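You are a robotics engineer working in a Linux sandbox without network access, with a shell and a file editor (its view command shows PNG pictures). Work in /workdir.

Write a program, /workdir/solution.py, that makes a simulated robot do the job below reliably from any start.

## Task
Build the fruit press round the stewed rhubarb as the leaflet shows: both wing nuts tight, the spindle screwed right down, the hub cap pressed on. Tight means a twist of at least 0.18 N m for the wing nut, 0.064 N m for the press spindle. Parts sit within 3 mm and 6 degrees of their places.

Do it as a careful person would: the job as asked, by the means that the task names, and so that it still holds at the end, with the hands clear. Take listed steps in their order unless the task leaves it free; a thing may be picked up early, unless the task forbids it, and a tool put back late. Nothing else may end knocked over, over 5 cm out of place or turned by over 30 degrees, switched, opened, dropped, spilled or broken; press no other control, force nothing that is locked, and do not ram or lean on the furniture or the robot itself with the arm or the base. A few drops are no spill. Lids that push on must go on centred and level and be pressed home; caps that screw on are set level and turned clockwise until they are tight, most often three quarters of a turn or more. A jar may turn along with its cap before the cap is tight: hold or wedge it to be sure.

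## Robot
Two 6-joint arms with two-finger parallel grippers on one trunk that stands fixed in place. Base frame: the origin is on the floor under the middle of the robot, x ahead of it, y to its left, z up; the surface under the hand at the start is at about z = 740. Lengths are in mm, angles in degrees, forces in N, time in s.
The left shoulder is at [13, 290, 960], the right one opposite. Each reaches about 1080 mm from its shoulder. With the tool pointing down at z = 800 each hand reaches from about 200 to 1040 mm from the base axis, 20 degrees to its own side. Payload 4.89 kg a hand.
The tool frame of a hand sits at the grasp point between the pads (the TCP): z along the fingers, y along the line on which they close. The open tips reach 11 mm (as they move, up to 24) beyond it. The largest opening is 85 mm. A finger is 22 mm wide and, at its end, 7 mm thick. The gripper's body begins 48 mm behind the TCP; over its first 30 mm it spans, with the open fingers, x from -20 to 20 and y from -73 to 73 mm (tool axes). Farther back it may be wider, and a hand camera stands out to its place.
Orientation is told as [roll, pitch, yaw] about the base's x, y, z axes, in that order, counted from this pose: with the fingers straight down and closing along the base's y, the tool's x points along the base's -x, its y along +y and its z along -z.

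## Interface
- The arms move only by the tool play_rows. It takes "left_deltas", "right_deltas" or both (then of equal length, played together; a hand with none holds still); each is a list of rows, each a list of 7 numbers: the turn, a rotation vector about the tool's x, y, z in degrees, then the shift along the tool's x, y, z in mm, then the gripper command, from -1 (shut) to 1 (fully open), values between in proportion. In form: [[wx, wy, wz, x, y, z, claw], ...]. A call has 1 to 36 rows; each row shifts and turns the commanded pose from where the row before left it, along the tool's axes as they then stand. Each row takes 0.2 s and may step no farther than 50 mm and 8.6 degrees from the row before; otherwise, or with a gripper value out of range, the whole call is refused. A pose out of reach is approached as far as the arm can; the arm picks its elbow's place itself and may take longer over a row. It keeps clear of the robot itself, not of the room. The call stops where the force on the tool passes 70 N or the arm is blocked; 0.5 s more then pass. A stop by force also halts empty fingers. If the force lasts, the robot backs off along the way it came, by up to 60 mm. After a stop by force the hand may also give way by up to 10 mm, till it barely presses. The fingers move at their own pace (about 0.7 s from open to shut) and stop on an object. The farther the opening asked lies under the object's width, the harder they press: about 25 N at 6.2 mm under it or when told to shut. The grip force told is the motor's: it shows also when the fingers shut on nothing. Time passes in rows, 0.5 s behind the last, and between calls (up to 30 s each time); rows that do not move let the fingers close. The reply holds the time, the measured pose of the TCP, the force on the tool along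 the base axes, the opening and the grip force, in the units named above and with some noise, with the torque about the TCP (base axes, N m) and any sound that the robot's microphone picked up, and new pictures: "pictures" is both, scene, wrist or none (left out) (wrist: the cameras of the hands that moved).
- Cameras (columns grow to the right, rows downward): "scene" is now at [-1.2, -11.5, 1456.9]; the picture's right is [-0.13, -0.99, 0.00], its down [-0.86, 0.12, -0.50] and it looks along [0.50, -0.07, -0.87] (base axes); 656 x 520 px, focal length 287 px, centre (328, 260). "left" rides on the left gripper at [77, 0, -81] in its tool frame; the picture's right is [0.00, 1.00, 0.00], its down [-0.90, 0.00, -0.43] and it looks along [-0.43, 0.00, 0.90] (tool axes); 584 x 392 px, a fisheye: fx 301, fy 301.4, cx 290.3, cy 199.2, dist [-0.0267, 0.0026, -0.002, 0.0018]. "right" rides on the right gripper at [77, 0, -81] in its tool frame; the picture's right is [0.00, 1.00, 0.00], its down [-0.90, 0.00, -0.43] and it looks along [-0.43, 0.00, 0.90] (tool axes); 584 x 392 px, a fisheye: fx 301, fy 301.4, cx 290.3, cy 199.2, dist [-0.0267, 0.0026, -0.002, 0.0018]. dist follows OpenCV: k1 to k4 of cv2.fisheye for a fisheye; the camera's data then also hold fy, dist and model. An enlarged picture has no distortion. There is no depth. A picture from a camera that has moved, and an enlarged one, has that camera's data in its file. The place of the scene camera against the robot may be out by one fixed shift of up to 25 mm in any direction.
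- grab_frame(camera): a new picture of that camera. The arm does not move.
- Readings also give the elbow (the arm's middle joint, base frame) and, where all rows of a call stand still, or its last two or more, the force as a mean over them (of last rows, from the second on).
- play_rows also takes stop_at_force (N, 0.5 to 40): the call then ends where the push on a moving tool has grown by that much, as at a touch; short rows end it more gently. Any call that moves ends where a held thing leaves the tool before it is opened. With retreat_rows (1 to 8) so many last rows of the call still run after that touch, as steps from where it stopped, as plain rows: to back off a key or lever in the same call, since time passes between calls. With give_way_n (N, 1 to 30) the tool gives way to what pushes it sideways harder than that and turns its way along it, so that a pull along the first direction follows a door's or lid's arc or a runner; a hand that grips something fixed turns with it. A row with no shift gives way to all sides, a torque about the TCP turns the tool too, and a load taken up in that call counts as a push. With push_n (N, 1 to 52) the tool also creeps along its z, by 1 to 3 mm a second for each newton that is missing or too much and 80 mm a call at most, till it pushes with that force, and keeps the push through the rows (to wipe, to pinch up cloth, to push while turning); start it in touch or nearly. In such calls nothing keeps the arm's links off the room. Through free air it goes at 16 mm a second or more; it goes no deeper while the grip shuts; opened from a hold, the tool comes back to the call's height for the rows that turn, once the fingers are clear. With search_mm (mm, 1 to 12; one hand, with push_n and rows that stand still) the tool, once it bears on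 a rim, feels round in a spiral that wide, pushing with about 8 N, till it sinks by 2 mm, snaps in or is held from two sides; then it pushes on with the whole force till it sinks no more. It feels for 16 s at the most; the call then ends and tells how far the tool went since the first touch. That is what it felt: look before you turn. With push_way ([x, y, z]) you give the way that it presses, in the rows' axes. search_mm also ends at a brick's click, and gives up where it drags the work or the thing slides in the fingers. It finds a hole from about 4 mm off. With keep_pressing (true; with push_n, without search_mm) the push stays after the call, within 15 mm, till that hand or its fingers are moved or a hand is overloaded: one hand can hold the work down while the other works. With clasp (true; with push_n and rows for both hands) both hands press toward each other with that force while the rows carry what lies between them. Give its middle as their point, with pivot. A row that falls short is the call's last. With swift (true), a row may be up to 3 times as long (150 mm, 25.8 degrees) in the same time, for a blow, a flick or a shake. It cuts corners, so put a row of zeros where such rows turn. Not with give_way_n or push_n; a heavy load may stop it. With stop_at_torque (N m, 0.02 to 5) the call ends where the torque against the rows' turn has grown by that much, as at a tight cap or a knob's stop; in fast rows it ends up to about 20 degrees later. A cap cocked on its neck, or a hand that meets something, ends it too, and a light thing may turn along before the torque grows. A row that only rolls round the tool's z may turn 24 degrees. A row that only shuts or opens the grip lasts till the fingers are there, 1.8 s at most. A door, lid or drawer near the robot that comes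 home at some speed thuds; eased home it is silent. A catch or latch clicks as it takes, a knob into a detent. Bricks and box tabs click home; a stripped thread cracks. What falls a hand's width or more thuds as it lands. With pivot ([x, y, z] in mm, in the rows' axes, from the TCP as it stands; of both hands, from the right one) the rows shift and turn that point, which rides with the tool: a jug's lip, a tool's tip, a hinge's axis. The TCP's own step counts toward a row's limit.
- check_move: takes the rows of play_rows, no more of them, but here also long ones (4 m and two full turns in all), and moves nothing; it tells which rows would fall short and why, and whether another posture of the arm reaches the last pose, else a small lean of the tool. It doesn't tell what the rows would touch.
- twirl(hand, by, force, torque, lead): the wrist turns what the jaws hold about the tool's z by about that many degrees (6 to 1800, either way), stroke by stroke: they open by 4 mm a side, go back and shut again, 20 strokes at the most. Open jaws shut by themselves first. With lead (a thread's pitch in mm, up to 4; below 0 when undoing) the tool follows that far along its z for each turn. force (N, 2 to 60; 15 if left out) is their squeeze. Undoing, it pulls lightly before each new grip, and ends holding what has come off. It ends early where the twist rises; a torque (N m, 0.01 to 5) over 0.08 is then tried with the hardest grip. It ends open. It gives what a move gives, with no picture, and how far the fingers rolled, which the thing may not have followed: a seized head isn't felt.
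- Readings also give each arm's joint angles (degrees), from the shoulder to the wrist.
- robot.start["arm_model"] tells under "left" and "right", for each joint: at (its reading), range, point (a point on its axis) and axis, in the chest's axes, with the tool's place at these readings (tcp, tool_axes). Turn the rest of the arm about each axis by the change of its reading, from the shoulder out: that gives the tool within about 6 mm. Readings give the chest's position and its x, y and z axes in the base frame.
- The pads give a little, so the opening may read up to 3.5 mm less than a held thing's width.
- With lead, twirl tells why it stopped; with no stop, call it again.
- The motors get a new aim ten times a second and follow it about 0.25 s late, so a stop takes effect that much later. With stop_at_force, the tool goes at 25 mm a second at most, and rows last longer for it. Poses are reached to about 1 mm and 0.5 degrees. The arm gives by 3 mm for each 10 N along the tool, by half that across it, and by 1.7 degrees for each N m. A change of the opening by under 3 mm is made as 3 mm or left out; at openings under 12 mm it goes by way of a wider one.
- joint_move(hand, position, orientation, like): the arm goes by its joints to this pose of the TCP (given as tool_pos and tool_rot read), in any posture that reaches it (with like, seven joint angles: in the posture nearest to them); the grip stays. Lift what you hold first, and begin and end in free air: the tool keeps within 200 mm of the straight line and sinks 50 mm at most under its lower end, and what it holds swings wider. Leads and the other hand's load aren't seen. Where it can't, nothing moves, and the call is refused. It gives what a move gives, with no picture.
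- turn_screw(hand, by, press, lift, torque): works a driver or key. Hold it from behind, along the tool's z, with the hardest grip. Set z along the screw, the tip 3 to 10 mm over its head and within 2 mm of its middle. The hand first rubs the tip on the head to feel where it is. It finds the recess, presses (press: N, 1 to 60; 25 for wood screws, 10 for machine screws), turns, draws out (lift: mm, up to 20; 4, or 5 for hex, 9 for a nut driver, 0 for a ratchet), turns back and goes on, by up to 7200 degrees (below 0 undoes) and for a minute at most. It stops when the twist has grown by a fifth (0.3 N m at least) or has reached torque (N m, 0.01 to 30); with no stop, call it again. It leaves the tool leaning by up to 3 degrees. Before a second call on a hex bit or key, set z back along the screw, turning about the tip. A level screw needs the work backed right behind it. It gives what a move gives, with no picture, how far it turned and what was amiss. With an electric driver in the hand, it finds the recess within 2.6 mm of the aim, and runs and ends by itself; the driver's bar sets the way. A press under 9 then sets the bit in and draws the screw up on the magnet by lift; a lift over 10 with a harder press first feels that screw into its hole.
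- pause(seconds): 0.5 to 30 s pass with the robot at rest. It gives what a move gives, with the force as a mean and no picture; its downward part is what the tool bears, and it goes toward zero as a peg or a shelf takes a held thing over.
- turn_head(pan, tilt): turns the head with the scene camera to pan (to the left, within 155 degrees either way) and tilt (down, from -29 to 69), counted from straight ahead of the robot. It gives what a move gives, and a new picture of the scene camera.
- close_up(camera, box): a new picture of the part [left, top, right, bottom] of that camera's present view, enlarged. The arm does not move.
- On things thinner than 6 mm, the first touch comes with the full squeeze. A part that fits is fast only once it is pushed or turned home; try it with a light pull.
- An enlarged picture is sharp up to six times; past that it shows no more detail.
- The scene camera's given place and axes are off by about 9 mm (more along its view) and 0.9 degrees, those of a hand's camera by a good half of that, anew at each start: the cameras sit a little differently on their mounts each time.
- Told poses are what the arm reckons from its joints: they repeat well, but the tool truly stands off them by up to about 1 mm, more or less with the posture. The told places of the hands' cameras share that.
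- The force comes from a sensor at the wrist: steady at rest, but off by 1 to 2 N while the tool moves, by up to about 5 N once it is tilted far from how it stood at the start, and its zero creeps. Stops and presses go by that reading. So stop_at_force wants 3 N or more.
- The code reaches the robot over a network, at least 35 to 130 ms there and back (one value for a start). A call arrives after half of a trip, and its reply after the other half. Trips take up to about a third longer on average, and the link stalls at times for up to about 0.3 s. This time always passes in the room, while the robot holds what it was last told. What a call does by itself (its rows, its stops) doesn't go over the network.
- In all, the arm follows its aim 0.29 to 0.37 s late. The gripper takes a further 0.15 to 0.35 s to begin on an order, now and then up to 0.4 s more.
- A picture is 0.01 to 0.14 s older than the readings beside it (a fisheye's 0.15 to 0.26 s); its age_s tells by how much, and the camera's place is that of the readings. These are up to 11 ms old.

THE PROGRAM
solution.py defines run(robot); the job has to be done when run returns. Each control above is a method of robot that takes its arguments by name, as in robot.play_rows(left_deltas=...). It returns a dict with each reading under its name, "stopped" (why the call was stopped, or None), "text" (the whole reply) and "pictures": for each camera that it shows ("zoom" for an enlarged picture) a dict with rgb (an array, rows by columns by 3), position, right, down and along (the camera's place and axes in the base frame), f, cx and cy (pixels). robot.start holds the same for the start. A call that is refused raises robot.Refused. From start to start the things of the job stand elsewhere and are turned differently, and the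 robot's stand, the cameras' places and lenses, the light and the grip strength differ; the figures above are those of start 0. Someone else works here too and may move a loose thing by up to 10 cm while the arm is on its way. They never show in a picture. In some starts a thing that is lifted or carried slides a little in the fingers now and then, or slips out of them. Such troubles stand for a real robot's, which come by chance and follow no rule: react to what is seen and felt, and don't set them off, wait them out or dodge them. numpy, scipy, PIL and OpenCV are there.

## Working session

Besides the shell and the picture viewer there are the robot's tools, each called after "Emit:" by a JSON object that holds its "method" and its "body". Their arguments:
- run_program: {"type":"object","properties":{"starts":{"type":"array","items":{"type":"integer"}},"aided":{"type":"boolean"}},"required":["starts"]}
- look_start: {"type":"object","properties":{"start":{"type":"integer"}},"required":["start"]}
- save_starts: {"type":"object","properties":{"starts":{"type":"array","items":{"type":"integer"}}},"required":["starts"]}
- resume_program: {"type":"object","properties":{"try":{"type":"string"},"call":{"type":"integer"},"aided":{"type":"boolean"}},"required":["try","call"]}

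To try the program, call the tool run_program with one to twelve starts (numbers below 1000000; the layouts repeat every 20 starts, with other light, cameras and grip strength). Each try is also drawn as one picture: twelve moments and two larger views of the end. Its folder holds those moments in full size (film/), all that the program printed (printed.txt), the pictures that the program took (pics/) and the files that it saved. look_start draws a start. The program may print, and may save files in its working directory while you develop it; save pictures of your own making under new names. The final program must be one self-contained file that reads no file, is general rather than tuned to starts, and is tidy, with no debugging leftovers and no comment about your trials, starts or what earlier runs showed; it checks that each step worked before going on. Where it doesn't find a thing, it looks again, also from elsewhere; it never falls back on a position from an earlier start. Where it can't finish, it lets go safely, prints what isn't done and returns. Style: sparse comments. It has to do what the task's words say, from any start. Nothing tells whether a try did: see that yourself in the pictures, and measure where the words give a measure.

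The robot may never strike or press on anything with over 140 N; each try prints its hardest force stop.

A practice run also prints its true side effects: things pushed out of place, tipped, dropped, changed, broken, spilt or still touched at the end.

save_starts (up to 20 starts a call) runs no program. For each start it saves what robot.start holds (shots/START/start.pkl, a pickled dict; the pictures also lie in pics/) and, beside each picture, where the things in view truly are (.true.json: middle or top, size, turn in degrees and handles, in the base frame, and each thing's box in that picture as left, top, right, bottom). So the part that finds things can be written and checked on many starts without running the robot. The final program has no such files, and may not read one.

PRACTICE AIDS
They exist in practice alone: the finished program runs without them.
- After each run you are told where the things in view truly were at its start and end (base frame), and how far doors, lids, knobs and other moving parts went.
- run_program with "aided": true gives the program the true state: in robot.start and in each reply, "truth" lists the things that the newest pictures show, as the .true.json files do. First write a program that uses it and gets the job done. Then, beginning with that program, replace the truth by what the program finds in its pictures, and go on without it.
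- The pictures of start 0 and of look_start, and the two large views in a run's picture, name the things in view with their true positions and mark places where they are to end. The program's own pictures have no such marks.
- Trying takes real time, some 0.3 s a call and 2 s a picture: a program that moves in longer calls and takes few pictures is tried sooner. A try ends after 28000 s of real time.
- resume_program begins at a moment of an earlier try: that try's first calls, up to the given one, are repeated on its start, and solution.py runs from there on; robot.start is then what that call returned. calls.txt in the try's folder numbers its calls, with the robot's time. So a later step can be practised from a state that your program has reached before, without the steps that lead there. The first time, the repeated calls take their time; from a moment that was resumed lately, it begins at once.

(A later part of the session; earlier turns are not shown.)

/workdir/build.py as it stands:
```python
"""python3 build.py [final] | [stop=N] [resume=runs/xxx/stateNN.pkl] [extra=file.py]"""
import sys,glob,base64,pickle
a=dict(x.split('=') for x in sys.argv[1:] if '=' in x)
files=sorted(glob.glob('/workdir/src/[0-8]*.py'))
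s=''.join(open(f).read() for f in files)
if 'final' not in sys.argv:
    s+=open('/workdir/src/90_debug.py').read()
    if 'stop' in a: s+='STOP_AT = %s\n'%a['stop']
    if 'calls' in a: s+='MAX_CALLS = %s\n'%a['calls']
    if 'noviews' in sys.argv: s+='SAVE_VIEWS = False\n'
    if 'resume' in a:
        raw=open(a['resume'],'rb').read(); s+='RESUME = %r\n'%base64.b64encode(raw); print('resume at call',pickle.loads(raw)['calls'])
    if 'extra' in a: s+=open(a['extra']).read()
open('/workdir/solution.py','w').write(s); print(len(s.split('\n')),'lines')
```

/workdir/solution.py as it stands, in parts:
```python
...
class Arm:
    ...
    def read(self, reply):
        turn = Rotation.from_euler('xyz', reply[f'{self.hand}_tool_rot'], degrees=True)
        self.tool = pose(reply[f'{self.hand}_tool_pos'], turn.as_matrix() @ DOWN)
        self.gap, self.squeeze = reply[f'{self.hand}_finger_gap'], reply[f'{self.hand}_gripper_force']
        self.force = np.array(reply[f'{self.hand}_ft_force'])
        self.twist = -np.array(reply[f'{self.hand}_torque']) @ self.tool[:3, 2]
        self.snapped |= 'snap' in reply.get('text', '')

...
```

View /workdir/pics/m.png

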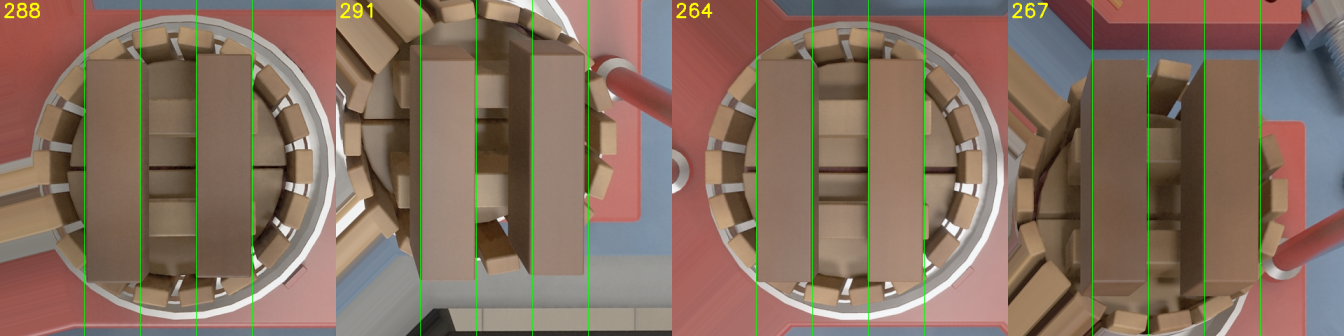

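```bash
cd /workdir && python3 build.py final && cp solution.py final_040.py && python3 - <<'EOF'
import ast,re,collections
s=open('solution.py').read(); t=ast.parse(s)
names=collections.Counter(re.findall(r'[A-Za-z_]\w*',s))
for n in ast.walk(t):
    if isinstance(n,(ast.FunctionDef,ast.ClassDef)) and names[n.name]<2 and not n.name.startswith('__'): print('unused',n.name)
for n in t.body:
    if isinstance(n,ast.Assign):
        for x in ast.walk(n.targets[0]):
            if isinstance(x,ast.Name) and names[x.id]<2: print('unused const',x.id)
    if isinstance(n,(ast.Import,ast.ImportFrom)):
        for a in n.names:
            if names[a.asname or a.name]<2: print('unused import',a.name)
print(max(map(len,s.split('\n'))), len(s.split('\n')))
EOF
grep -n -i -E "open\(|pickle|truth|debug|imwrite|print\(|trial|sleep|earlier" solution.py; grep -n "#" solution.py; sed -n 1,30p solution.py
```

```text
2114 lines
unused run
120 2114
2111:            print('Stopped:', trouble)
2113:        print('Not fitted:', ', '.join(step.kind.name for step in STEPS[job.done:]))
14:# ---------------------------------------------------------------- geometry
263:# ---------------------------------------------------------------- the arms' build
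358:# ---------------------------------------------------------------- the parts, as measured on the kit
547:# ---------------------------------------------------------------- seeing
882:# ---------------------------------------------------------------- the bench
1095:# ---------------------------------------------------------------- moving
1350:# ---------------------------------------------------------------- the leaflet's steps, and grips for them
1572:# ---------------------------------------------------------------- the job
1612:    # ------------------------------------------------------------ finding things
1730:    # ------------------------------------------------------------ one step of the leaflet
1981:    # ------------------------------------------------------------ threads and the cap
"""Builds the fruit press of the leaflet with two arms and their hand cameras."""
import collections
import functools
import itertools

import cv2
import numpy as np
from scipy.spatial.transform import Rotation

X, Y, UP = np.eye(3)
DOWN = np.diag([-1.0, 1.0, -1.0])


# ---------------------------------------------------------------- geometry

def rot(axis, degrees):
    axis = np.eye(3)['xyz'.index(axis)] if isinstance(axis, str) else unit(axis)
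    x, y, z = axis
    k = np.array([[0, -z, y], [z, 0, -x], [-y, x, 0]])
    a = np.radians(degrees)
    return np.eye(3) + np.sin(a) * k + (1 - np.cos(a)) * k @ k


def unit(v):
    v = np.asarray(v, float)
    return v / np.maximum(np.linalg.norm(v, axis=-1, keepdims=True), 1e-12)


def pose(p=(0, 0, 0), R=None):
    T = np.eye(4)
```

```bash
cd /workdir && cat src/40_bench.py src/36_scene.py
```

```text
# ---------------------------------------------------------------- the bench

LOOSE_SLACK = np.array([3, 3, 3, 4, 4, 4.0])


class Trouble(Exception):
    """Something went wrong that a new look may mend."""


def slab(x, y, z, T=np.eye(4)):
    return Thing(Kind('room', None, Shape([box(x, y, *z)])), T)


def clearance(points, radii, things):
    """For each set of spheres (n, m, 3), the gap to the nearest of the things, up to 50 mm."""
    gaps = np.full(points.shape[:2], 50.0)
    radii = np.broadcast_to(radii, gaps.shape)
    for thing in things:
        corners = apply(thing.T, thing.shape.corners)
        outside = np.maximum(corners.min(0) - points, points - corners.max(0)).max(-1)
        near = outside - radii < gaps.min(1, keepdims=True)
        if near.any():
            gaps[near] = np.minimum(gaps[near], thing.distance(points[near]) - radii[near])
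    return gaps.min(1)


def propped_up(R):
    """Orientations of a part that lies about that way, or end for end, but partly on something else."""
    slopes = range(-24, 25, 6)
    return [rot('x', a) @ rot('y', b) @ rot('z', end) @ R for a in slopes for b in slopes for end in (0, 180)]


def room_at(spots, reach, things):
    """The room that a part of that reach, and a hand over it, would have at each spot."""
    P = spots[:, None]
    return np.minimum(clearance(P + 5 * UP, reach, things), clearance(P + 120 * UP, 75, things))


class Bench:
    """What is known of the table and of the things on it."""

    def __init__(self):
        self.floor = [slab((-300, 1500), (-1500, 1500), (0, TABLE_HEIGHT))]
        self.room = [slab((-300, 163), (-650, 650), (0, 800))]
        self.unseen = [slab((163, 1500), (-1500, 1500), (0, 990))]
        self.things, self.mistakes, self.misgrips = [], [], []
        self.base = self.mat = None

    @property
    def level(self):
        return self.mat.T[2, 3]

    def all_of(self, kind):
        return [thing for thing in self.things if thing.kind is kind]

    def others(self, *left_out):
        return [thing for thing in self.things if thing not in left_out]

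    def obstacles(self, *left_out):
        return self.others(*left_out) + self.room + self.unseen

    def round_about(self, thing):
        """The obstacles beside a thing; for one that lies on the bare table, the mat is one of them."""
        return self.obstacles(thing) + [self.mat] * int(thing.bottom < self.level - 4)

    def ground(self, xy):
        """The height of what a loose part would rest on there."""
        line = np.c_[np.tile(xy, (220, 1)), self.level + np.arange(-20, 200)]
        carriers = self.floor + [thing for thing in self.things if thing.fitted or thing.kind is REST]
        return line[np.min([thing.distance(line) for thing in carriers], 0) < 0.5, 2].max()

    def trust(self, kind, P):
        """Parts lie on the blue mat or near it; off it, bright steel and wood are easily mistaken."""
        local, half = apply(inv(self.mat.T), P)[:, :2], MAT.shape.corners.max(0)[:2]
        off, on_table = (np.abs(local) - half).max(1), local[:, 1] > -half[1] - TABLE_MARGIN
        beside = 0 if kind is STAND else 0.4 if kind.colour == 'mirror' else 1
        return np.where(off < -3, 1, on_table * beside / (1 + ((off - kind.shape.reach).clip(0) / 90) ** 2))

    def clashes(self, kind, T, former=None):
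        """Whether the foot of such a part at T would lie inside something else."""
        P = apply(T, kind.shape.inside)
        foot = P[P[:, 2] < P[:, 2].min() + 8]
        return any(np.mean(other.distance(foot) < 1) > 0.2 for other in self.obstacles(former)
                   if {kind, other.kind} not in ({SPINDLE, STAND}, {WASHER, REST}))

    def credit(self, views, kind, T, former):
        """Low for a pose that floats, is sunk in or hardly in view, or where a near look has found nothing."""
        P = apply(T, kind.shape.cloud)
        sunk = -min(top.distance(P).min() for top in self.floor)
        afloat = min(other.distance(P).min() for other in self.floor + self.others(former))
        afloat -= REST.shape.corners[:, 2].max() if kind is WASHER else 0
        doubts = sum(k is kind and np.linalg.norm(p - T[:3, 3]) < 20 for k, p in self.mistakes)
        return min(1, 3 * exposure(views, kind.shape, T)) * 0.4 ** doubts / (1 + (max(sunk, afloat, 0) / 7) ** 2)

    def detect(self, views, kind, low, high, count=1, former=None):
        """Likely poses of a part between low and high, the best first: (score, pose)."""
        found, level = [], former.bottom if former else self.level
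        for rest in kind.rests:
            height = apply(kind.resting(rest, np.zeros(2), 0), kind.shape.cloud)[:, 2].max()
            spots = blobs(views, kind, rest, low, high, level + max(12, 0.7 * height), lambda P: self.trust(kind, P))
            laid = ((match, kind.resting(R, xy, self.ground(xy))) for match, R, xy in spots)
            likely = ((match, T) for match, T in laid
                      if exposure(views, kind.shape, T) > 0.1 and not self.clashes(kind, T, former))
            for match, T in itertools.islice(likely, count + (6 if kind is COLLAR else 3)):
                ends = [0] if abs(T[2, 2]) > 0.9 or kind.reversible else [0, 180]
                for start in [turned(T, a, apply(T, kind.shape.cloud.mean(0))) for a in ends]:
                    found += [(share * np.sqrt(match) * self.credit(views, kind, T, former), T)
                              for share, T in settle(views, kind, start, 12, 9)]
        return sorted(found, key=lambda f: -f[0])

    def guesses(self, views, thing, found):
        """Rough poses for a thing, from ever wider searches for as long as nothing found is convincing."""
        kind, shape = thing.kind, thing.shape
        if best_of(found)[0] < 0.6 or len(kind.rests) > 1:
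            xy, span = thing.middle[:2], 25 + shape.reach
            yield from settle(views, kind, thing.T, 12, 9)
            yield from self.detect(views, kind, xy - span, xy + span, 1, thing)[:4]
            yield fit(views, shape, best_of(found)[1], 3 * LOOSE_SLACK, (4, 3, 2))
        if best_of(found)[0] < 0.78 and len(kind.rests) > 1:
            xy = apply(best_of(found)[1], shape.middle)[:2]
            for rest in kind.rests:
                poses = [kind.resting(R, xy, max(self.level, self.ground(xy))) for R in kind.turns(rest, 8)]
                yield from search(views, shape, poses, grid(15, 1.5, (-9, -4.5, 0, 4.5)), 1)[:2]
        share, T = best_of(found)
        if 0.3 < share < (0.75 if kind.small else 0.62):
            middle, ways = apply(T, shape.middle), kind.tumbles(18) if kind.small else propped_up(T[:3, :3])
            poses = [pose(middle - R @ shape.middle, R) for R in ways]
            for _, T in search(views, shape, poses, grid(10, 2, range(-10, 11, 2)), 1.2)[:12]:
                yield fit(views, shape, T, 3 * LOOSE_SLACK, (4, 3, 2))

    def identify(self, views, thing):
        """The pose of a thing in close views of where it is thought to be: (support, pose)."""
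        kind, shape = thing.kind, thing.shape
        found = [fit(views, shape, thing.T, LOOSE_SLACK)]
        for _, T in self.guesses(views, thing, found):
            share, T = fit(views, shape, T, LOOSE_SLACK)
            found.append((share * min(1, exposure(views, shape, T) / 0.4) - 0.05, T))
        share, T = best_of(found)
        T = fit(views, shape, T, LOOSE_SLACK)[1]
        if kind is CAP:
            T = max(T, kind.flipped(T), key=lambda way: np.sum(borne_out(views, CAP_MOUTH, way) - 0.45))
        return share, kind.flipped(T) if kind.reversible and T[2, 2] < -0.5 else T

    def take_stock(self, views):
        """Finds all loose things anew, the large ones first."""
        self.things, self.unseen = [thing for thing in self.things if thing.fitted or thing.kind is REST], []
        T = search(among(views, self.obstacles()), MAT.shape, [self.mat.T], grid(45, 3), 2)[0][1]
        self.mat.T = fit(views, MAT.shape, T, np.array([10, 10, 0.05, 0.01, 0.01, 2]), (6, 4, 2, 1.3))[1]
        corners = apply(self.mat.T, MAT.shape.corners)[:, :2]
        low, high = corners.min(0) - (60, 130), corners.max(0) + (90, 100)
        for kind, count in KIT.items():
            missing = count - len(self.all_of(kind))
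            for score, T in self.detect(among(views, self.obstacles()), kind, low, high, missing) if missing else []:
                thing, fellows = Thing(kind, T), self.all_of(kind)
                twice = any(np.linalg.norm(other.middle - thing.middle) < 14 for other in fellows)
                if score > 0.12 and len(fellows) < count and not twice and not self.clashes(kind, T):
                    self.things.append(thing)
        for washer in self.all_of(WASHER):
            self.find_rest(views, washer)

    def find_rest(self, views, washer):
        """Adds the wooden rest under a washer that seems to float."""
        xy = washer.middle[:2]
        if 4 < washer.bottom - self.ground(xy) < 13:
            views = sharpest(among(views, []), washer.middle)[:3]
            poses = [REST.resting(R, xy, self.level) for R in REST.turns(UPRIGHT, 4)]
            for _, T in search(among(views, self.obstacles()), REST.shape, poses, grid(3, 1), 1)[:1]:
                share, T = fit(views, REST.shape, T, LOOSE_SLACK / 3)
                if share > 0.45:
                    self.things.append(Thing(REST, T))

    def seated(self, thing):
        """The thing's pose, set level and down on its ground where it nearly is so."""
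        T, axis = thing.T, thing.T[:3, 2] * np.copysign(1, thing.T[2, 2])
        if 0 < angle_between(axis, UP) < min(6, 180 / thing.shape.reach):
            T = turned(T, angle_between(axis, UP), thing.middle, np.cross(axis, UP))
        grounds = self.floor + (self.all_of(REST) if thing.kind is WASHER else [])
        P = apply(T, thing.shape.cloud)
        lowest = min(top.distance(P + 3 * UP).min() for top in grounds) - 3
        return shifted(T, -lowest * UP) if abs(lowest) < 2.5 else thing.T

    def bad_memories(self, T):
        """A cost for each of the tool's poses that is like one which has failed."""
        cost = np.zeros(len(T))
        for failed in self.misgrips:
            alike = np.abs(np.sum(T[:, :3, 1:3] * failed[:3, 1:3], 1)).min(1) > 0.985
            cost += 150 * (alike & (np.linalg.norm(T[:, :3, 3] - failed[:3, 3], axis=1) < 3))
        return cost

    def neighbours(self, thing, reach):
        """The loose things within reach of this one, the nearest first."""
        P = apply(thing.T, thing.shape.cloud)
        gaps = {other: other.distance(P).min() for other in self.others(thing) if not other.fitted}
        return sorted((other for other in gaps if gaps[other] < reach), key=gaps.get)

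    def lying_on(self, thing):
        P = np.vstack([apply(thing.T, thing.shape.cloud) + rise * UP for rise in (3, 8, 15)])
        return [other for other in self.neighbours(thing, 15)
                if other.middle[2] > thing.middle[2] and other.distance(P).min() < -1.5]

    def free_spots(self, thing, count=8):
        """Places on the mat with room for the thing and the hand, roomy and near ones first."""
        local, limit = grid(400, 20), MAT.shape.corners.max(0)[:2] - thing.shape.reach - 10
        spots = apply(self.mat.T, local[np.all(np.abs(local[:, :2]) < limit, 1)])
        room = room_at(spots, thing.shape.reach, self.obstacles(thing))
        handy = (elbow_room(spots) > 350) & (room > 12)
        found = []
        for i in np.argsort(np.linalg.norm(spots - thing.middle, axis=1) - 12 * room):
            if handy[i] and len(found) < count and all(np.linalg.norm(spots[i] - p) > 45 for p in found):
                found.append(spots[i])
        return found


def find_base(view):
    """The base in a picture of the scene camera, whose height is known only roughly: (support, pose)."""
    level = TABLE_HEIGHT + MAT_THICKNESS
    fits = [(0.0, None)]
    for _, R, xy in itertools.islice(blobs([view], BASE, UPRIGHT, (180, -600), (1100, 600), level + PLATE_TOP), 2):
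        T = BASE.resting(R if R[0, 1] > 0 else rot('z', 180) @ R, xy, level)
        ray = unit(view.eye - T[:3, 3])
        poses = [shifted(T @ spun(a), d * ray) for a in range(-6, 7, 2) for d in range(-45, 46, 15)]
        fits += [fit([view], BASE.shape, T, np.array([20, 20, 20, 0.1, 0.1, 5]), (8, 6, 4, 3))
                 for _, T in search([view], BASE.shape, poses, grid(24, 2), 2)[:3]]
    return best_of(fits)


def find_mat(view, base):
    middle = base[:2, 3]
    _, R, xy = next(blobs([view], MAT, UPRIGHT, middle - 600, middle + 600, base[2, 3]), (0, UPRIGHT, middle))
    T = pose((*xy, base[2, 3]), R if R[0, 1] > 0 else rot('z', 180) @ R)
    T = search([view], MAT.shape, [T @ spun(a) for a in (-1, 0, 1)], grid(15, 3), 3)[0][1]
    return fit([view], MAT.shape, T, np.array([10, 10, 2, 0.3, 0.3, 3]), (8, 6, 4))


def find_leaflet(view, mat):
    poses = [mat @ flat(x, y, -MAT_THICKNESS, a)
             for x in range(-250, 251, 50) for y in (200, 250, 300) for a in range(-30, 31, 3)]
    return best_of([fit([view], LEAFLET.shape, T, np.array([20, 20, 1, 0.3, 0.3, 5]), (10, 8, 6, 4))
                    for _, T in search([view], LEAFLET.shape, poses, grid(24, 3), 3)[:5]])
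```

Emit:
{"method": "run_program", "body": {"starts": [300,302,305,307,310,312,313,314,315,316,317,318]}}

```text
start 300: the program ran to its end; ended at 1737 s after 988 calls; force stops 0; side effects: none; picture: runs/040_start300/film.png
truly, at the start (base frame, mm): juice pan middle [315.0, 165.0, 761.0], turned -90.0 degrees; press basket middle [491.0, 153.0, 786.0], turned -136.0 degrees; half-round board middle [305.0, 299.0, 764.0], turned 0.0 degrees; pressing block middle [375.0, -501.0, 755.0], turned -51.0 degrees; spacer collar middle [242.0, -468.0, 761.0], turned -32.0 degrees; thick washer middle [395.0, -230.0, 758.0], turned -90.0 degrees; half-round board middle [503.0, 315.0, 764.0], turned -82.0 degrees; pressing block middle [226.0, -369.0, 759.0], turned 177.0 degrees; spacer collar middle [295.0, -430.0, 761.0], turned 123.0 degrees; thick washer middle [395.0, -290.0, 758.0], turned -90.0 degrees; pressure pad middle [254.0, -248.0, 756.0], turned 121.0 degrees; cross beam middle [500.0, -60.0, 759.0], turned -90.0 degrees; hand wheel middle [485.0, -340.0, 759.0], turned -90.0 degrees; wing nut middle [361.0, -373.0, 757.0], turned -136.0 degrees; wing nut middle [400.0, -425.0, 760.0], turned -90.0 degrees; press spindle middle [452.0, -212.0, 763.0], turned 49.0 degrees
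truly, at the end (base frame, mm): juice pan middle [340.0, -60.0, 785.0], turned -150.0 degrees; press basket middle [340.0, -60.0, 814.0], turned -70.0 degrees; half-round board middle [364.0, -61.0, 837.0], turned -91.0 degrees; pressing block middle [340.0, -79.0, 863.0], turned 90.0 degrees; spacer collar middle [340.0, -159.0, 887.0], turned 86.0 degrees; thick washer middle [340.0, 41.0, 920.0], turned -60.0 degrees; half-round board middle [316.0, -59.0, 837.0], turned 90.0 degrees; pressing block middle [340.0, -40.0, 863.0], turned -90.0 degrees; spacer collar middle [340.0, 41.0, 887.0], turned -73.0 degrees; thick washer middle [339.0, -160.0, 920.0], turned -76.0 degrees; pressure pad middle [339.0, -60.0, 880.0], turned 31.0 degrees; cross beam middle [340.0, -60.0, 909.0], turned -90.0 degrees; hand wheel middle [340.0, -60.0, 964.0], turned -30.0 degrees; wing nut middle [340.0, 40.0, 933.0], turned 61.0 degrees; wing nut middle [340.0, -160.0, 933.0], turned -143.0 degrees; press spindle middle [340.0, -60.0, 936.0], turned 32.0 degrees

start 302: the program ran to its end; ended at 1787 s after 1079 calls; force stops 0; side effects: none; picture: runs/040_start302/film.png
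truly, at the start (base frame, mm): juice pan middle [300.0, 209.0, 761.0], turned -173.0 degrees; press basket middle [480.0, 215.0, 786.0], turned -90.0 degrees; half-round board middle [305.0, 348.0, 764.0], turned 0.0 degrees; pressing block middle [227.0, 9.0, 759.0], turned 3.0 degrees; spacer collar middle [224.0, -323.0, 761.0], turned -37.0 degrees; thick washer middle [395.0, -180.0, 758.0], turned -90.0 degrees; half-round board middle [529.0, 346.0, 764.0], turned -93.0 degrees; pressing block middle [326.0, -281.0, 759.0], turned 178.0 degrees; spacer collar middle [240.0, -373.0, 761.0], turned -123.0 degrees; thick washer middle [395.0, -240.0, 758.0], turned -90.0 degrees; pressure pad middle [367.0, -451.0, 747.0], turned 0.0 degrees; cross beam middle [500.0, -10.0, 759.0], turned -90.0 degrees; hand wheel middle [485.0, -290.0, 759.0], turned -90.0 degrees; wing nut middle [279.0, -248.0, 757.0], turned -12.0 degrees; wing nut middle [292.0, -431.0, 748.0], turned 78.0 degrees; press spindle middle [490.0, -190.0, 797.0], turned -90.0 degrees
truly, at the end (base frame, mm): juice pan middle [340.0, -10.0, 785.0], turned 150.0 degrees; press basket middle [341.0, -10.0, 814.0], turned -150.0 degrees; half-round board middle [363.0, -10.0, 837.0], turned -90.0 degrees; pressing block middle [340.0, 11.0, 863.0], turned -91.0 degrees; thick washer middle [340.0, 90.0, 920.0], turned -78.0 degrees; half-round board middle [317.0, -10.0, 837.0], turned 90.0 degrees; pressing block middle [340.0, -31.0, 863.0], turned -90.0 degrees; thick washer middle [340.0, -110.0, 920.0], turned -75.0 degrees; pressure pad middle [341.0, -10.0, 880.0], turned 165.0 degrees; cross beam middle [340.0, -10.0, 909.0], turned -90.0 degrees; hand wheel middle [340.0, -9.0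, 964.0], turned -30.0 degrees; wing nut middle [340.0, 90.0, 933.0], turned -13.0 degrees; wing nut middle [340.0, -110.0, 933.0], turned 50.0 degrees; press spindle middle [340.0, -10.0, 936.0], turned -51.0 degrees; hub cap middle [340.0, -10.0, 984.0], turned -13.0 degrees

start 305: the program ran to its end; ended at 1974 s after 1090 calls; force stops 0; side effects: none; picture: runs/040_start305/film.png
truly, at the start (base frame, mm): juice pan middle [426.0, 161.0, 761.0], turned 100.0 degrees; press basket middle [580.0, 165.0, 786.0], turned -90.0 degrees; half-round board middle [493.0, 312.0, 764.0], turned 93.0 degrees; pressing block middle [347.0, -233.0, 759.0], turned 135.0 degrees; spacer collar middle [403.0, -497.0, 750.0], turned 170.0 degrees; thick washer middle [495.0, -230.0, 758.0], turned -90.0 degrees; half-round board middle [592.0, 318.0, 764.0], turned -72.0 degrees; pressing block middle [358.0, -441.0, 759.0], turned 4.0 degrees; spacer collar middle [575.0, -450.0, 761.0], turned 157.0 degrees; thick washer middle [495.0, -290.0, 758.0], turned -90.0 degrees; pressure pad middle [378.0, -329.0, 756.0], turned 94.0 degrees; cross beam middle [616.0, -44.0, 759.0], turned 106.0 degrees; hand wheel middle [585.0, -340.0, 759.0], turned -90.0 degrees; wing nut middle [456.0, -346.0, 757.0], turned 146.0 degrees; wing nut middle [478.0, -443.0, 757.0], turned -155.0 degrees; press spindle middle [553.0, -224.0, 764.0], turned 68.0 degrees
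truly, at the end (base frame, mm): juice pan middle [442.0, -60.0, 785.0], turned 31.0 degrees; press basket middle [441.0, -59.0, 814.0], turned -30.0 degrees; half-round board middle [464.0, -61.0, 837.0], turned -90.0 degrees; pressing block middle [440.0, -40.0, 863.0], turned 89.0 degrees; spacer collar middle [441.0, -160.0, 887.0], turned 56.0 degrees; thick washer middle [440.0, 40.0, 920.0], turned -60.0 degrees; half-round board middle [418.0, -60.0, 837.0], turned 90.0 degrees; pressing block middle [440.0, -80.0, 863.0], turned 89.0 degrees; spacer collar middle [440.0, 39.0, 887.0], turned -144.0 degrees; thick washer middle [440.0, -160.0, 920.0], turned -75.0 degrees; pressure pad middle [441.0, -60.0, 880.0], turned 123.0 degrees; cross beam middle [440.0, -59.0, 909.0], turned 90.0 degrees; hand wheel middle [440.0, -60.0, 964.0], turned -30.0 degrees; wing nut middle [440.0, 40.0, 933.0], turned 60.0 degrees; wing nut middle [440.0, -160.0, 933.0], turned 42.0 degrees; press spindle middle [440.0, -59.0, 936.0], turned 24.0 degrees

start 307: the program ran to its end; ended at 1845 s after 1102 calls; force stops 0; side effects: none; picture: runs/040_start307/film.png
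truly, at the start (base frame, mm): juice pan middle [303.0, 216.0, 761.0], turned -172.0 degrees; press basket middle [480.0, 215.0, 786.0], turned -90.0 degrees; half-round board middle [382.0, 362.0, 764.0], turned -142.0 degrees; pressing block middle [319.0, -232.0, 759.0], turned 109.0 degrees; spacer collar middle [201.0, -138.0, 750.0], turned -90.0 degrees; thick washer middle [395.0, -180.0, 758.0], turned -90.0 degrees; half-round board middle [493.0, 335.0, 764.0], turned 118.0 degrees; pressing block middle [271.0, -419.0, 759.0], turned -90.0 degrees; spacer collar middle [357.0, -347.0, 761.0], turned 92.0 degrees; thick washer middle [395.0, -240.0, 758.0], turned -90.0 degrees; pressure pad middle [226.0, -256.0, 756.0], turned -155.0 degrees; cross beam middle [504.0, 17.0, 759.0], turned -111.0 degrees; hand wheel middle [514.0, -311.0, 759.0], turned -161.0 degrees; wing nut middle [409.0, -323.0, 757.0], turned -42.0 degrees; wing nut middle [341.0, -444.0, 748.0], turned -90.0 degrees; press spindle middle [482.0, -233.0, 764.0], turned -16.0 degrees
truly, at the end (base frame, mm): juice pan middle [340.0, -9.0, 785.0], turned 150.0 degrees; press basket middle [341.0, -10.0, 814.0], turned -30.0 degrees; half-round board middle [364.0, -10.0, 837.0], turned -90.0 degrees; pressing block middle [340.0, 11.0, 863.0], turned 90.0 degrees; spacer collar middle [340.0, 91.0, 887.0], turned 24.0 degrees; thick washer middle [340.0, 90.0, 920.0], turned -61.0 degrees; half-round board middle [318.0, -10.0, 837.0], turned 90.0 degrees; pressing block middle [340.0, -30.0, 863.0], turned 90.0 degrees; spacer collar middle [340.0, -109.0, 887.0], turned 137.0 degrees; thick washer middle [340.0, -110.0, 920.0], turned -60.0 degrees; pressure pad middle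 [340.0, -9.0, 880.0], turned -38.0 degrees; cross beam middle [340.0, -9.0, 909.0], turned -90.0 degrees; hand wheel middle [340.0, -10.0, 964.0], turned -87.0 degrees; wing nut middle [340.0, 90.0, 933.0], turned 66.0 degrees; wing nut middle [340.0, -110.0, 933.0], turned 46.0 degrees; press spindle middle [340.0, -9.0, 936.0], turned 12.0 degrees

start 310: the program ran to its end; ended at 1986 s after 1169 calls; force stops 0; side effects: none; picture: runs/040_start310/film.png
truly, at the start (base frame, mm): juice pan middle [365.0, 215.0, 761.0], turned -90.0 degrees; press basket middle [530.0, 215.0, 786.0], turned -90.0 degrees; half-round board middle [344.0, 346.0, 764.0], turned -24.0 degrees; pressing block middle [346.0, -314.0, 759.0], turned 102.0 degrees; spacer collar middle [365.0, -445.0, 750.0], turned 2.0 degrees; thick washer middle [445.0, -180.0, 758.0], turned -90.0 degrees; half-round board middle [556.0, 359.0, 764.0], turned 20.0 degrees; pressing block middle [309.0, -396.0, 759.0], turned 167.0 degrees; spacer collar middle [320.0, -224.0, 761.0], turned -55.0 degrees; thick washer middle [445.0, -240.0, 758.0], turned -90.0 degrees; pressure pad middle [549.0, -393.0, 756.0], turned -47.0 degrees; cross beam middle [550.0, -10.0, 759.0], turned -90.0 degrees; hand wheel middle [535.0, -290.0, 759.0], turned -90.0 degrees; wing nut middle [445.0, -297.0, 757.0], turned -157.0 degrees; wing nut middle [417.0, -425.0, 748.0], turned 155.0 degrees; press spindle middle [492.0, -179.0, 764.0], turned 67.0 degrees
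truly, at the end (base frame, mm): juice pan middle [390.0, -11.0, 785.0], turned -30.0 degrees; press basket middle [389.0, -10.0, 814.0], turned -50.0 degrees; half-round board middle [414.0, -10.0, 837.0], turned -89.0 degrees; pressing block middle [389.0, 10.0, 863.0], turned 90.0 degrees; spacer collar middle [390.0, -110.0, 887.0], turned -150.0 degrees; thick washer middle [390.0, 90.0, 920.0], turned -92.0 degrees; half-round board middle [367.0, -9.0, 837.0], turned 90.0 degrees; pressing block middle [389.0, -30.0, 863.0], turned -90.0 degrees; spacer collar middle [390.0, 90.0, 887.0], turned -25.0 degrees; thick washer middle [390.0, -109.0, 920.0], turned -75.0 degrees; pressure pad middle [391.0, -10.0, 880.0], turned -2.0 degrees; cross beam middle [390.0, -11.0, 909.0], turned -90.0 degrees; hand wheel middle [391.0, -10.0, 964.0], turned -90.0 degrees; wing nut middle [390.0, 90.0, 933.0], turned 64.0 degrees; wing nut middle [390.0, -110.0, 933.0], turned 50.0 degrees; press spindle middle [390.0, -11.0, 936.0], turned -104.0 degrees

start 312: the program ran to its end; ended at 1626 s after 980 calls; force stops 0; side effects: none; picture: runs/040_start312/film.png
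truly, at the start (base frame, mm): juice pan middle [315.0, 115.0, 761.0], turned -90.0 degrees; press basket middle [472.0, 129.0, 786.0], turned -12.0 degrees; half-round board middle [313.0, 257.0, 764.0], turned -171.0 degrees; pressing block middle [370.0, -554.0, 755.0], turned -36.0 degrees; spacer collar middle [298.0, -463.0, 761.0], turned -118.0 degrees; thick washer middle [395.0, -280.0, 758.0], turned -90.0 degrees; half-round board middle [454.0, 261.0, 764.0], turned 35.0 degrees; pressing block middle [241.0, -546.0, 750.0], turned 83.0 degrees; spacer collar middle [519.0, -548.0, 752.0], turned -94.0 degrees; thick washer middle [395.0, -340.0, 758.0], turned -90.0 degrees; pressure pad middle [285.0, -407.0, 756.0], turned -90.0 degrees; cross beam middle [500.0, -110.0, 759.0], turned -90.0 degrees; hand wheel middle [485.0, -390.0, 759.0], turned -90.0 degrees; wing nut middle [375.0, -398.0, 757.0], turned 56.0 degrees; wing nut middle [356.0, -474.0, 757.0], turned -13.0 degrees; press spindle middle [490.0, -290.0, 797.0], turned -90.0 degrees
truly, at the end (base frame, mm): juice pan middle [342.0, -109.0, 785.0], turned -151.0 degrees; press basket middle [341.0, -110.0, 814.0], turned 10.0 degrees; half-round board middle [364.0, -109.0, 837.0], turned -90.0 degrees; pressing block middle [340.0, -88.0, 863.0], turned 90.0 degrees; spacer collar middle [340.0, -9.0, 887.0], turned -14.0 degrees; thick washer middle [340.0, -9.0, 920.0], turned -46.0 degrees; half-round board middle [317.0, -109.0, 837.0], turned 90.0 degrees; pressing block middle [338.0, -129.0, 863.0], turned -90.0 degrees; spacer collar middle [340.0, -209.0, 887.0], turned -48.0 degrees; thick washer middle [340.0, -209.0, 920.0], turned -75.0 degrees; pressure pad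 middle [340.0, -108.0, 880.0], turned -120.0 degrees; cross beam middle [340.0, -109.0, 909.0], turned -90.0 degrees; hand wheel middle [340.0, -109.0, 964.0], turned -30.0 degrees; wing nut middle [340.0, -9.0, 933.0], turned 57.0 degrees; wing nut middle [340.0, -209.0, 933.0], turned 28.0 degrees; press spindle middle [340.0, -109.0, 936.0], turned -58.0 degrees

start 313: the program ran to its end; ended at 1728 s after 984 calls; force stops 0; side effects: none; picture: runs/040_start313/film.png
truly, at the start (base frame, mm): juice pan middle [382.0, 209.0, 761.0], turned -85.0 degrees; press basket middle [580.0, 215.0, 786.0], turned -90.0 degrees; half-round board middle [405.0, 348.0, 764.0], turned 0.0 degrees; pressing block middle [326.0, -215.0, 759.0], turned -116.0 degrees; spacer collar middle [480.0, -309.0, 761.0], turned -69.0 degrees; thick washer middle [495.0, -180.0, 758.0], turned -90.0 degrees; half-round board middle [569.0, 342.0, 764.0], turned 38.0 degrees; pressing block middle [599.0, -445.0, 750.0], turned 80.0 degrees; spacer collar middle [333.0, -339.0, 761.0], turned 58.0 degrees; thick washer middle [495.0, -240.0, 758.0], turned -90.0 degrees; pressure pad middle [414.0, -439.0, 752.0], turned 34.0 degrees; cross beam middle [597.0, 19.0, 759.0], turned 98.0 degrees; hand wheel middle [585.0, -290.0, 759.0], turned -90.0 degrees; wing nut middle [387.0, -327.0, 757.0], turned 125.0 degrees; wing nut middle [493.0, -365.0, 757.0], turned -107.0 degrees; press spindle middle [542.0, -206.0, 764.0], turned 65.0 degrees
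truly, at the end (base frame, mm): juice pan middle [440.0, -11.0, 785.0], turned -152.0 degrees; press basket middle [440.0, -10.0, 814.0], turned -51.0 degrees; half-round board middle [464.0, -11.0, 837.0], turned -90.0 degrees; pressing block middle [440.0, 10.0, 863.0], turned -90.0 degrees; spacer collar middle [440.0, 89.0, 887.0], turned -23.0 degrees; thick washer middle [441.0, 89.0, 920.0], turned -75.0 degrees; half-round board middle [417.0, -10.0, 837.0], turned 90.0 degrees; pressing block middle [440.0, -31.0, 863.0], turned 90.0 degrees; thick washer middle [440.0, -110.0, 920.0], turned -75.0 degrees; pressure pad middle [441.0, -11.0, 880.0], turned 109.0 degrees; cross beam middle [441.0, -10.0, 909.0], turned 90.0 degrees; hand wheel middle [441.0, -10.0, 964.0], turned -30.0 degrees; wing nut middle [440.0, 90.0, 933.0], turned 61.0 degrees; wing nut middle [440.0, -110.0, 933.0], turned 39.0 degrees; press spindle middle [441.0, -10.0, 936.0], turned 24.0 degrees; hub cap middle [441.0, -10.0, 984.0], turned -44.0 degrees

start 314: the program ran to its end; ended at 1814 s after 1053 calls; force stops 0; side effects: none; picture: runs/040_start314/film.png
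truly, at the start (base frame, mm): juice pan middle [365.0, 115.0, 761.0], turned -90.0 degrees; press basket middle [544.0, 125.0, 786.0], turned 20.0 degrees; half-round board middle [355.0, 249.0, 764.0], turned 0.0 degrees; pressing block middle [284.0, -276.0, 759.0], turned 104.0 degrees; spacer collar middle [299.0, -498.0, 761.0], turned 136.0 degrees; thick washer middle [445.0, -280.0, 758.0], turned -90.0 degrees; half-round board middle [485.0, 249.0, 764.0], turned 0.0 degrees; pressing block middle [386.0, -472.0, 759.0], turned 103.0 degrees; spacer collar middle [278.0, -413.0, 761.0], turned 154.0 degrees; thick washer middle [445.0, -340.0, 758.0], turned -90.0 degrees; pressure pad middle [335.0, -407.0, 756.0], turned -90.0 degrees; cross beam middle [550.0, -110.0, 759.0], turned -90.0 degrees; hand wheel middle [535.0, -390.0, 759.0], turned -90.0 degrees; wing nut middle [442.0, -414.0, 757.0], turned 59.0 degrees; wing nut middle [381.0, -533.0, 749.0], turned 18.0 degrees; press spindle middle [495.0, -307.0, 764.0], turned 161.0 degrees
truly, at the end (base frame, mm): juice pan middle [391.0, -110.0, 785.0], turned -151.0 degrees; press basket middle [391.0, -111.0, 814.0], turned 50.0 degrees; half-round board middle [414.0, -111.0, 837.0], turned -91.0 degrees; pressing block middle [391.0, -89.0, 863.0], turned 90.0 degrees; spacer collar middle [389.0, -209.0, 887.0], turned -150.0 degrees; thick washer middle [390.0, -10.0, 920.0], turned -60.0 degrees; half-round board middle [367.0, -110.0, 837.0], turned 89.0 degrees; pressing block middle [390.0, -130.0, 863.0], turned 90.0 degrees; spacer collar middle [391.0, -10.0, 887.0], turned -143.0 degrees; thick washer middle [389.0, -210.0, 920.0], turned -75.0 degrees; pressure pad middle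 [391.0, -109.0, 880.0], turned -45.0 degrees; cross beam middle [390.0, -110.0, 909.0], turned -90.0 degrees; hand wheel middle [390.0, -110.0, 964.0], turned -90.0 degrees; wing nut middle [390.0, -10.0, 933.0], turned 54.0 degrees; wing nut middle [390.0, -210.0, 933.0], turned 30.0 degrees; press spindle middle [390.0, -110.0, 936.0], turned -150.0 degrees

start 315: the program ran to its end; ended at 1719 s after 995 calls; force stops 0; side effects: none; picture: runs/040_start315/film.png
truly, at the start (base frame, mm): juice pan middle [335.0, 232.0, 761.0], turned -177.0 degrees; press basket middle [561.0, 179.0, 786.0], turned -180.0 degrees; half-round board middle [468.0, 357.0, 764.0], turned -102.0 degrees; pressing block middle [277.0, -183.0, 759.0], turned 35.0 degrees; spacer collar middle [301.0, -379.0, 761.0], turned 95.0 degrees; thick washer middle [445.0, -180.0, 758.0], turned -90.0 degrees; half-round board middle [577.0, 344.0, 764.0], turned -19.0 degrees; pressing block middle [292.0, -283.0, 759.0], turned -65.0 degrees; spacer collar middle [490.0, -181.0, 761.0], turned -179.0 degrees; thick washer middle [445.0, -240.0, 758.0], turned -90.0 degrees; pressure pad middle [493.0, -450.0, 747.0], turned 145.0 degrees; cross beam middle [509.0, -38.0, 759.0], turned 89.0 degrees; hand wheel middle [535.0, -290.0, 759.0], turned -90.0 degrees; wing nut middle [412.0, -261.0, 757.0], turned -91.0 degrees; wing nut middle [463.0, -363.0, 757.0], turned -121.0 degrees; press spindle middle [558.0, -103.0, 764.0], turned -105.0 degrees
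truly, at the end (base frame, mm): juice pan middle [391.0, -10.0, 785.0], turned 91.0 degrees; press basket middle [391.0, -9.0, 814.0], turned -150.0 degrees; half-round board middle [414.0, -10.0, 837.0], turned -90.0 degrees; pressing block middle [390.0, 9.0, 863.0], turned 90.0 degrees; spacer collar middle [389.0, -110.0, 887.0], turned 140.0 degrees; thick washer middle [390.0, 90.0, 920.0], turned -60.0 degrees; half-round board middle [367.0, -10.0, 837.0], turned 90.0 degrees; pressing block middle [390.0, -30.0, 863.0], turned 90.0 degrees; spacer collar middle [390.0, 90.0, 887.0], turned -150.0 degrees; thick washer middle [390.0, -110.0, 920.0], turned -75.0 degrees; pressure pad middle [390.0, -10.0, 880.0], turned -154.0 degrees; cross beam middle [390.0, -10.0, 909.0], turned 90.0 degrees; hand wheel middle [390.0, -10.0, 964.0], turned -30.0 degrees; wing nut middle [390.0, 90.0, 933.0], turned 57.0 degrees; wing nut middle [390.0, -110.0, 933.0], turned 54.0 degrees; press spindle middle [390.0, -10.0, 936.0], turned 16.0 degrees

start 316: the program ran to its end; ended at 1727 s after 995 calls; force stops 0; side effects: none; picture: runs/040_start316/film.png
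truly, at the start (base frame, mm): juice pan middle [315.0, 165.0, 761.0], turned -90.0 degrees; press basket middle [480.0, 165.0, 786.0], turned -90.0 degrees; half-round board middle [294.0, 298.0, 764.0], turned -9.0 degrees; pressing block middle [224.0, -71.0, 759.0], turned 175.0 degrees; spacer collar middle [489.0, -490.0, 750.0], turned -3.0 degrees; thick washer middle [395.0, -230.0, 758.0], turned -90.0 degrees; half-round board middle [495.0, 288.0, 764.0], turned 75.0 degrees; pressing block middle [295.0, -290.0, 759.0], turned -90.0 degrees; spacer collar middle [326.0, -366.0, 761.0], turned 72.0 degrees; thick washer middle [395.0, -290.0, 758.0], turned -90.0 degrees; pressure pad middle [236.0, -454.0, 756.0], turned 37.0 degrees; cross beam middle [500.0, -60.0, 759.0], turned -90.0 degrees; hand wheel middle [485.0, -340.0, 759.0], turned -90.0 degrees; wing nut middle [401.0, -393.0, 757.0], turned 18.0 degrees; wing nut middle [369.0, -492.0, 748.0], turned -173.0 degrees; press spindle middle [452.0, -249.0, 764.0], turned 100.0 degrees
truly, at the end (base frame, mm): juice pan middle [340.0, -60.0, 785.0], turned -153.0 degrees; press basket middle [340.0, -60.0, 814.0], turned -70.0 degrees; half-round board middle [363.0, -61.0, 837.0], turned -89.0 degrees; pressing block middle [339.0, -40.0, 863.0], turned 91.0 degrees; spacer collar middle [339.0, -160.0, 887.0], turned 51.0 degrees; thick washer middle [340.0, 39.0, 920.0], turned -60.0 degrees; half-round board middle [316.0, -59.0, 837.0], turned 90.0 degrees; pressing block middle [339.0, -80.0, 863.0], turned -91.0 degrees; spacer collar middle [339.0, 40.0, 887.0], turned -91.0 degrees; thick washer middle [339.0, -161.0, 920.0], turned -75.0 degrees; pressure pad middle [339.0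, -60.0, 880.0], turned 52.0 degrees; cross beam middle [339.0, -59.0, 909.0], turned -90.0 degrees; hand wheel middle [340.0, -59.0, 964.0], turned -30.0 degrees; wing nut middle [340.0, 40.0, 933.0], turned 58.0 degrees; wing nut middle [340.0, -160.0, 933.0], turned 41.0 degrees; press spindle middle [339.0, -59.0, 936.0], turned 115.0 degrees

start 317: the program ran to its end; ended at 1858 s after 1097 calls; force stops 0; side effects: none; picture: runs/040_start317/film.png
truly, at the start (base frame, mm): juice pan middle [465.0, 165.0, 761.0], turned -90.0 degrees; press basket middle [630.0, 165.0, 786.0], turned -90.0 degrees; half-round board middle [455.0, 299.0, 764.0], turned 0.0 degrees; pressing block middle [373.0, -236.0, 759.0], turned -29.0 degrees; spacer collar middle [465.0, -284.0, 761.0], turned -163.0 degrees; thick washer middle [545.0, -230.0, 758.0], turned -90.0 degrees; half-round board middle [599.0, 315.0, 764.0], turned 125.0 degrees; pressing block middle [562.0, -500.0, 750.0], turned -103.0 degrees; spacer collar middle [641.0, -380.0, 761.0], turned 98.0 degrees; thick washer middle [545.0, -290.0, 758.0], turned -90.0 degrees; pressure pad middle [381.0, -327.0, 756.0], turned 114.0 degrees; cross beam middle [650.0, -60.0, 759.0], turned -90.0 degrees; hand wheel middle [427.0, -495.0, 755.0], turned -89.0 degrees; wing nut middle [591.0, -316.0, 757.0], turned 87.0 degrees; wing nut middle [508.0, -339.0, 757.0], turned -76.0 degrees; press spindle middle [650.0, -278.0, 764.0], turned 26.0 degrees
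truly, at the end (base frame, mm): juice pan middle [489.0, -60.0, 785.0], turned -30.0 degrees; press basket middle [489.0, -59.0, 814.0], turned -50.0 degrees; half-round board middle [514.0, -60.0, 837.0], turned -90.0 degrees; pressing block middle [490.0, -39.0, 863.0], turned -90.0 degrees; spacer collar middle [491.0, 40.0, 887.0], turned 163.0 degrees; thick washer middle [490.0, 40.0, 920.0], turned -60.0 degrees; half-round board middle [467.0, -60.0, 837.0], turned 90.0 degrees; pressing block middle [490.0, -80.0, 863.0], turned -90.0 degrees; spacer collar middle [490.0, -160.0, 887.0], turned 128.0 degrees; thick washer middle [489.0, -160.0, 920.0], turned -75.0 degrees; pressure pad middle [491.0, -60.0, 880.0], turned 145.0 degrees; cross beam middle [490.0, -59.0, 909.0], turned -90.0 degrees; hand wheel middle [491.0, -59.0, 964.0], turned -30.0 degrees; wing nut middle [490.0, 40.0, 933.0], turned 50.0 degrees; wing nut middle [490.0, -160.0, 933.0], turned 42.0 degrees; press spindle middle [490.0, -59.0, 936.0], turned -117.0 degrees

start 318: the program ran to its end; ended at 1818 s after 1165 calls; force stops 0; side effects: none; picture: runs/040_start318/film.png
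truly, at the start (base frame, mm): juice pan middle [389.0, 210.0, 761.0], turned 169.0 degrees; press basket middle [583.0, 197.0, 786.0], turned 96.0 degrees; half-round board middle [407.0, 366.0, 764.0], turned -121.0 degrees; pressing block middle [429.0, -181.0, 759.0], turned 98.0 degrees; spacer collar middle [470.0, -451.0, 752.0], turned 19.0 degrees; thick washer middle [495.0, -180.0, 758.0], turned -90.0 degrees; half-round board middle [560.0, 360.0, 764.0], turned -32.0 degrees; pressing block middle [395.0, -240.0, 759.0], turned -90.0 degrees; spacer collar middle [354.0, -451.0, 752.0], turned 105.0 degrees; thick washer middle [495.0, -240.0, 758.0], turned -90.0 degrees; pressure pad middle [321.0, -372.0, 756.0], turned 117.0 degrees; cross beam middle [600.0, -10.0, 759.0], turned -90.0 degrees; hand wheel middle [608.0, -284.0, 759.0], turned -168.0 degrees; wing nut middle [455.0, -284.0, 757.0], turned 42.0 degrees; wing nut middle [527.0, -402.0, 757.0], turned -31.0 degrees; press spindle middle [600.0, -149.0, 764.0], turned 7.0 degrees
truly, at the end (base frame, mm): juice pan middle [441.0, -9.0, 785.0], turned 90.0 degrees; press basket middle [441.0, -10.0, 814.0], turned 110.0 degrees; half-round board middle [464.0, -11.0, 837.0], turned -90.0 degrees; pressing block middle [441.0, 10.0, 863.0], turned 90.0 degrees; spacer collar middle [440.0, 90.0, 887.0], turned 78.0 degrees; thick washer middle [440.0, 90.0, 920.0], turned -76.0 degrees; half-round board middle [416.0, -11.0, 837.0], turned 90.0 degrees; pressing block middle [439.0, -30.0, 863.0], turned -90.0 degrees; thick washer middle [440.0, -109.0, 920.0], turned -90.0 degrees; pressure pad middle [440.0, -10.0, 880.0], turned -139.0 degrees; cross beam middle [440.0, -9.0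, 909.0], turned -90.0 degrees; hand wheel middle [440.0, -9.0, 964.0], turned -150.0 degrees; wing nut middle [440.0, 90.0, 933.0], turned 62.0 degrees; wing nut middle [440.0, -110.0, 933.0], turned 41.0 degrees; press spindle middle [440.0, -9.0, 936.0], turned 134.0 degrees; hub cap middle [440.0, -9.0, 984.0], turned 106.0 degrees
```

```bash
cd /workdir; cmp solution.py final_040.py && echo same; wc -c runs/040_start*/printed.txt | head -13; ls runs/040_start300; tail -22 runs/040_start300/calls.txt | cut -c1-260; ls runs/040_start300/pics | tail -6
```

```text
same
0 runs/040_start300/printed.txt
0 runs/040_start302/printed.txt
0 runs/040_start305/printed.txt
0 runs/040_start307/printed.txt
0 runs/040_start310/printed.txt
0 runs/040_start312/printed.txt
0 runs/040_start313/printed.txt
0 runs/040_start314/printed.txt
0 runs/040_start315/printed.txt
0 runs/040_start316/printed.txt
0 runs/040_start317/printed.txt
0 runs/040_start318/printed.txt
0 total
calls.txt
film
film.png
pics
printed.txt
solution.py
967 1706.3 s play_rows
968 1706.4 s close_up
969 1706.9 s check_move
970 1709.7 s play_rows
971 1709.8 s close_up
972 1712.5 s play_rows
973 1712.8 s check_move
974 1714.7 s play_rows
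975 1715.6 s play_rows
976 1717.2 s play_rows
977 1718.5 s play_rows
978 1722.1 s play_rows
979 1724.0 s play_rows
980 1725.8 s play_rows
981 1726.2 s check_move
982 1728.8 s play_rows
983 1728.9 s close_up
984 1729.4 s check_move
985 1732.1 s play_rows
986 1732.3 s close_up
987 1733.2 s check_move
988 1737.0 s play_rows
986_zoom.json
986_zoom.png
990_zoom.json
990_zoom.png
998_zoom.json
998_zoom.png
```

```bash
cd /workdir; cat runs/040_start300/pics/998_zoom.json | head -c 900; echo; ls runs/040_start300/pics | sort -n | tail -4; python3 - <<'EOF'
import glob,cv2,numpy as np
ims=[]
for d in sorted(glob.glob('runs/040_start*')):
    f=sorted(glob.glob(d+'/pics/*_zoom.png'),key=lambda f:int(f.split('/')[-1].split('_')[0]))
    print(d,len(f),sum('close_up' in l for l in open(d+'/calls.txt')))
    im=cv2.resize(cv2.imread(f[-1]),(300,300),interpolation=cv2.INTER_AREA); im=(255*(im/255.)**.7).astype(np.uint8)
    cv2.putText(im,d[-3:],(4,24),0,.8,(0,255,0),2); ims.append(im)
cv2.imwrite('pics/m.png',np.vstack([np.hstack(ims[i:i+4]) for i in range(0,12,4)]))
EOF
```

```text
{"position": [340.3, -60.9, 1173.3], "right": [0.8625, 0.506, 0.0019], "down": [0.506, -0.8625, 0.0039], "along": [0.0036, -0.0025, -1.0], "f": 818.0, "cx": 278.8, "cy": 294.7, "age_s": 0.243}
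1044_zoom.json
1044_zoom.png
1047_zoom.json
1047_zoom.png
runs/040_start300 153 153
runs/040_start302 170 170
runs/040_start305 183 183
runs/040_start307 174 174
runs/040_start310 177 177
runs/040_start312 158 158
runs/040_start313 158 158
runs/040_start314 168 168
runs/040_start315 158 158
runs/040_start316 159 159
runs/040_start317 183 183
runs/040_start318 163 163
```

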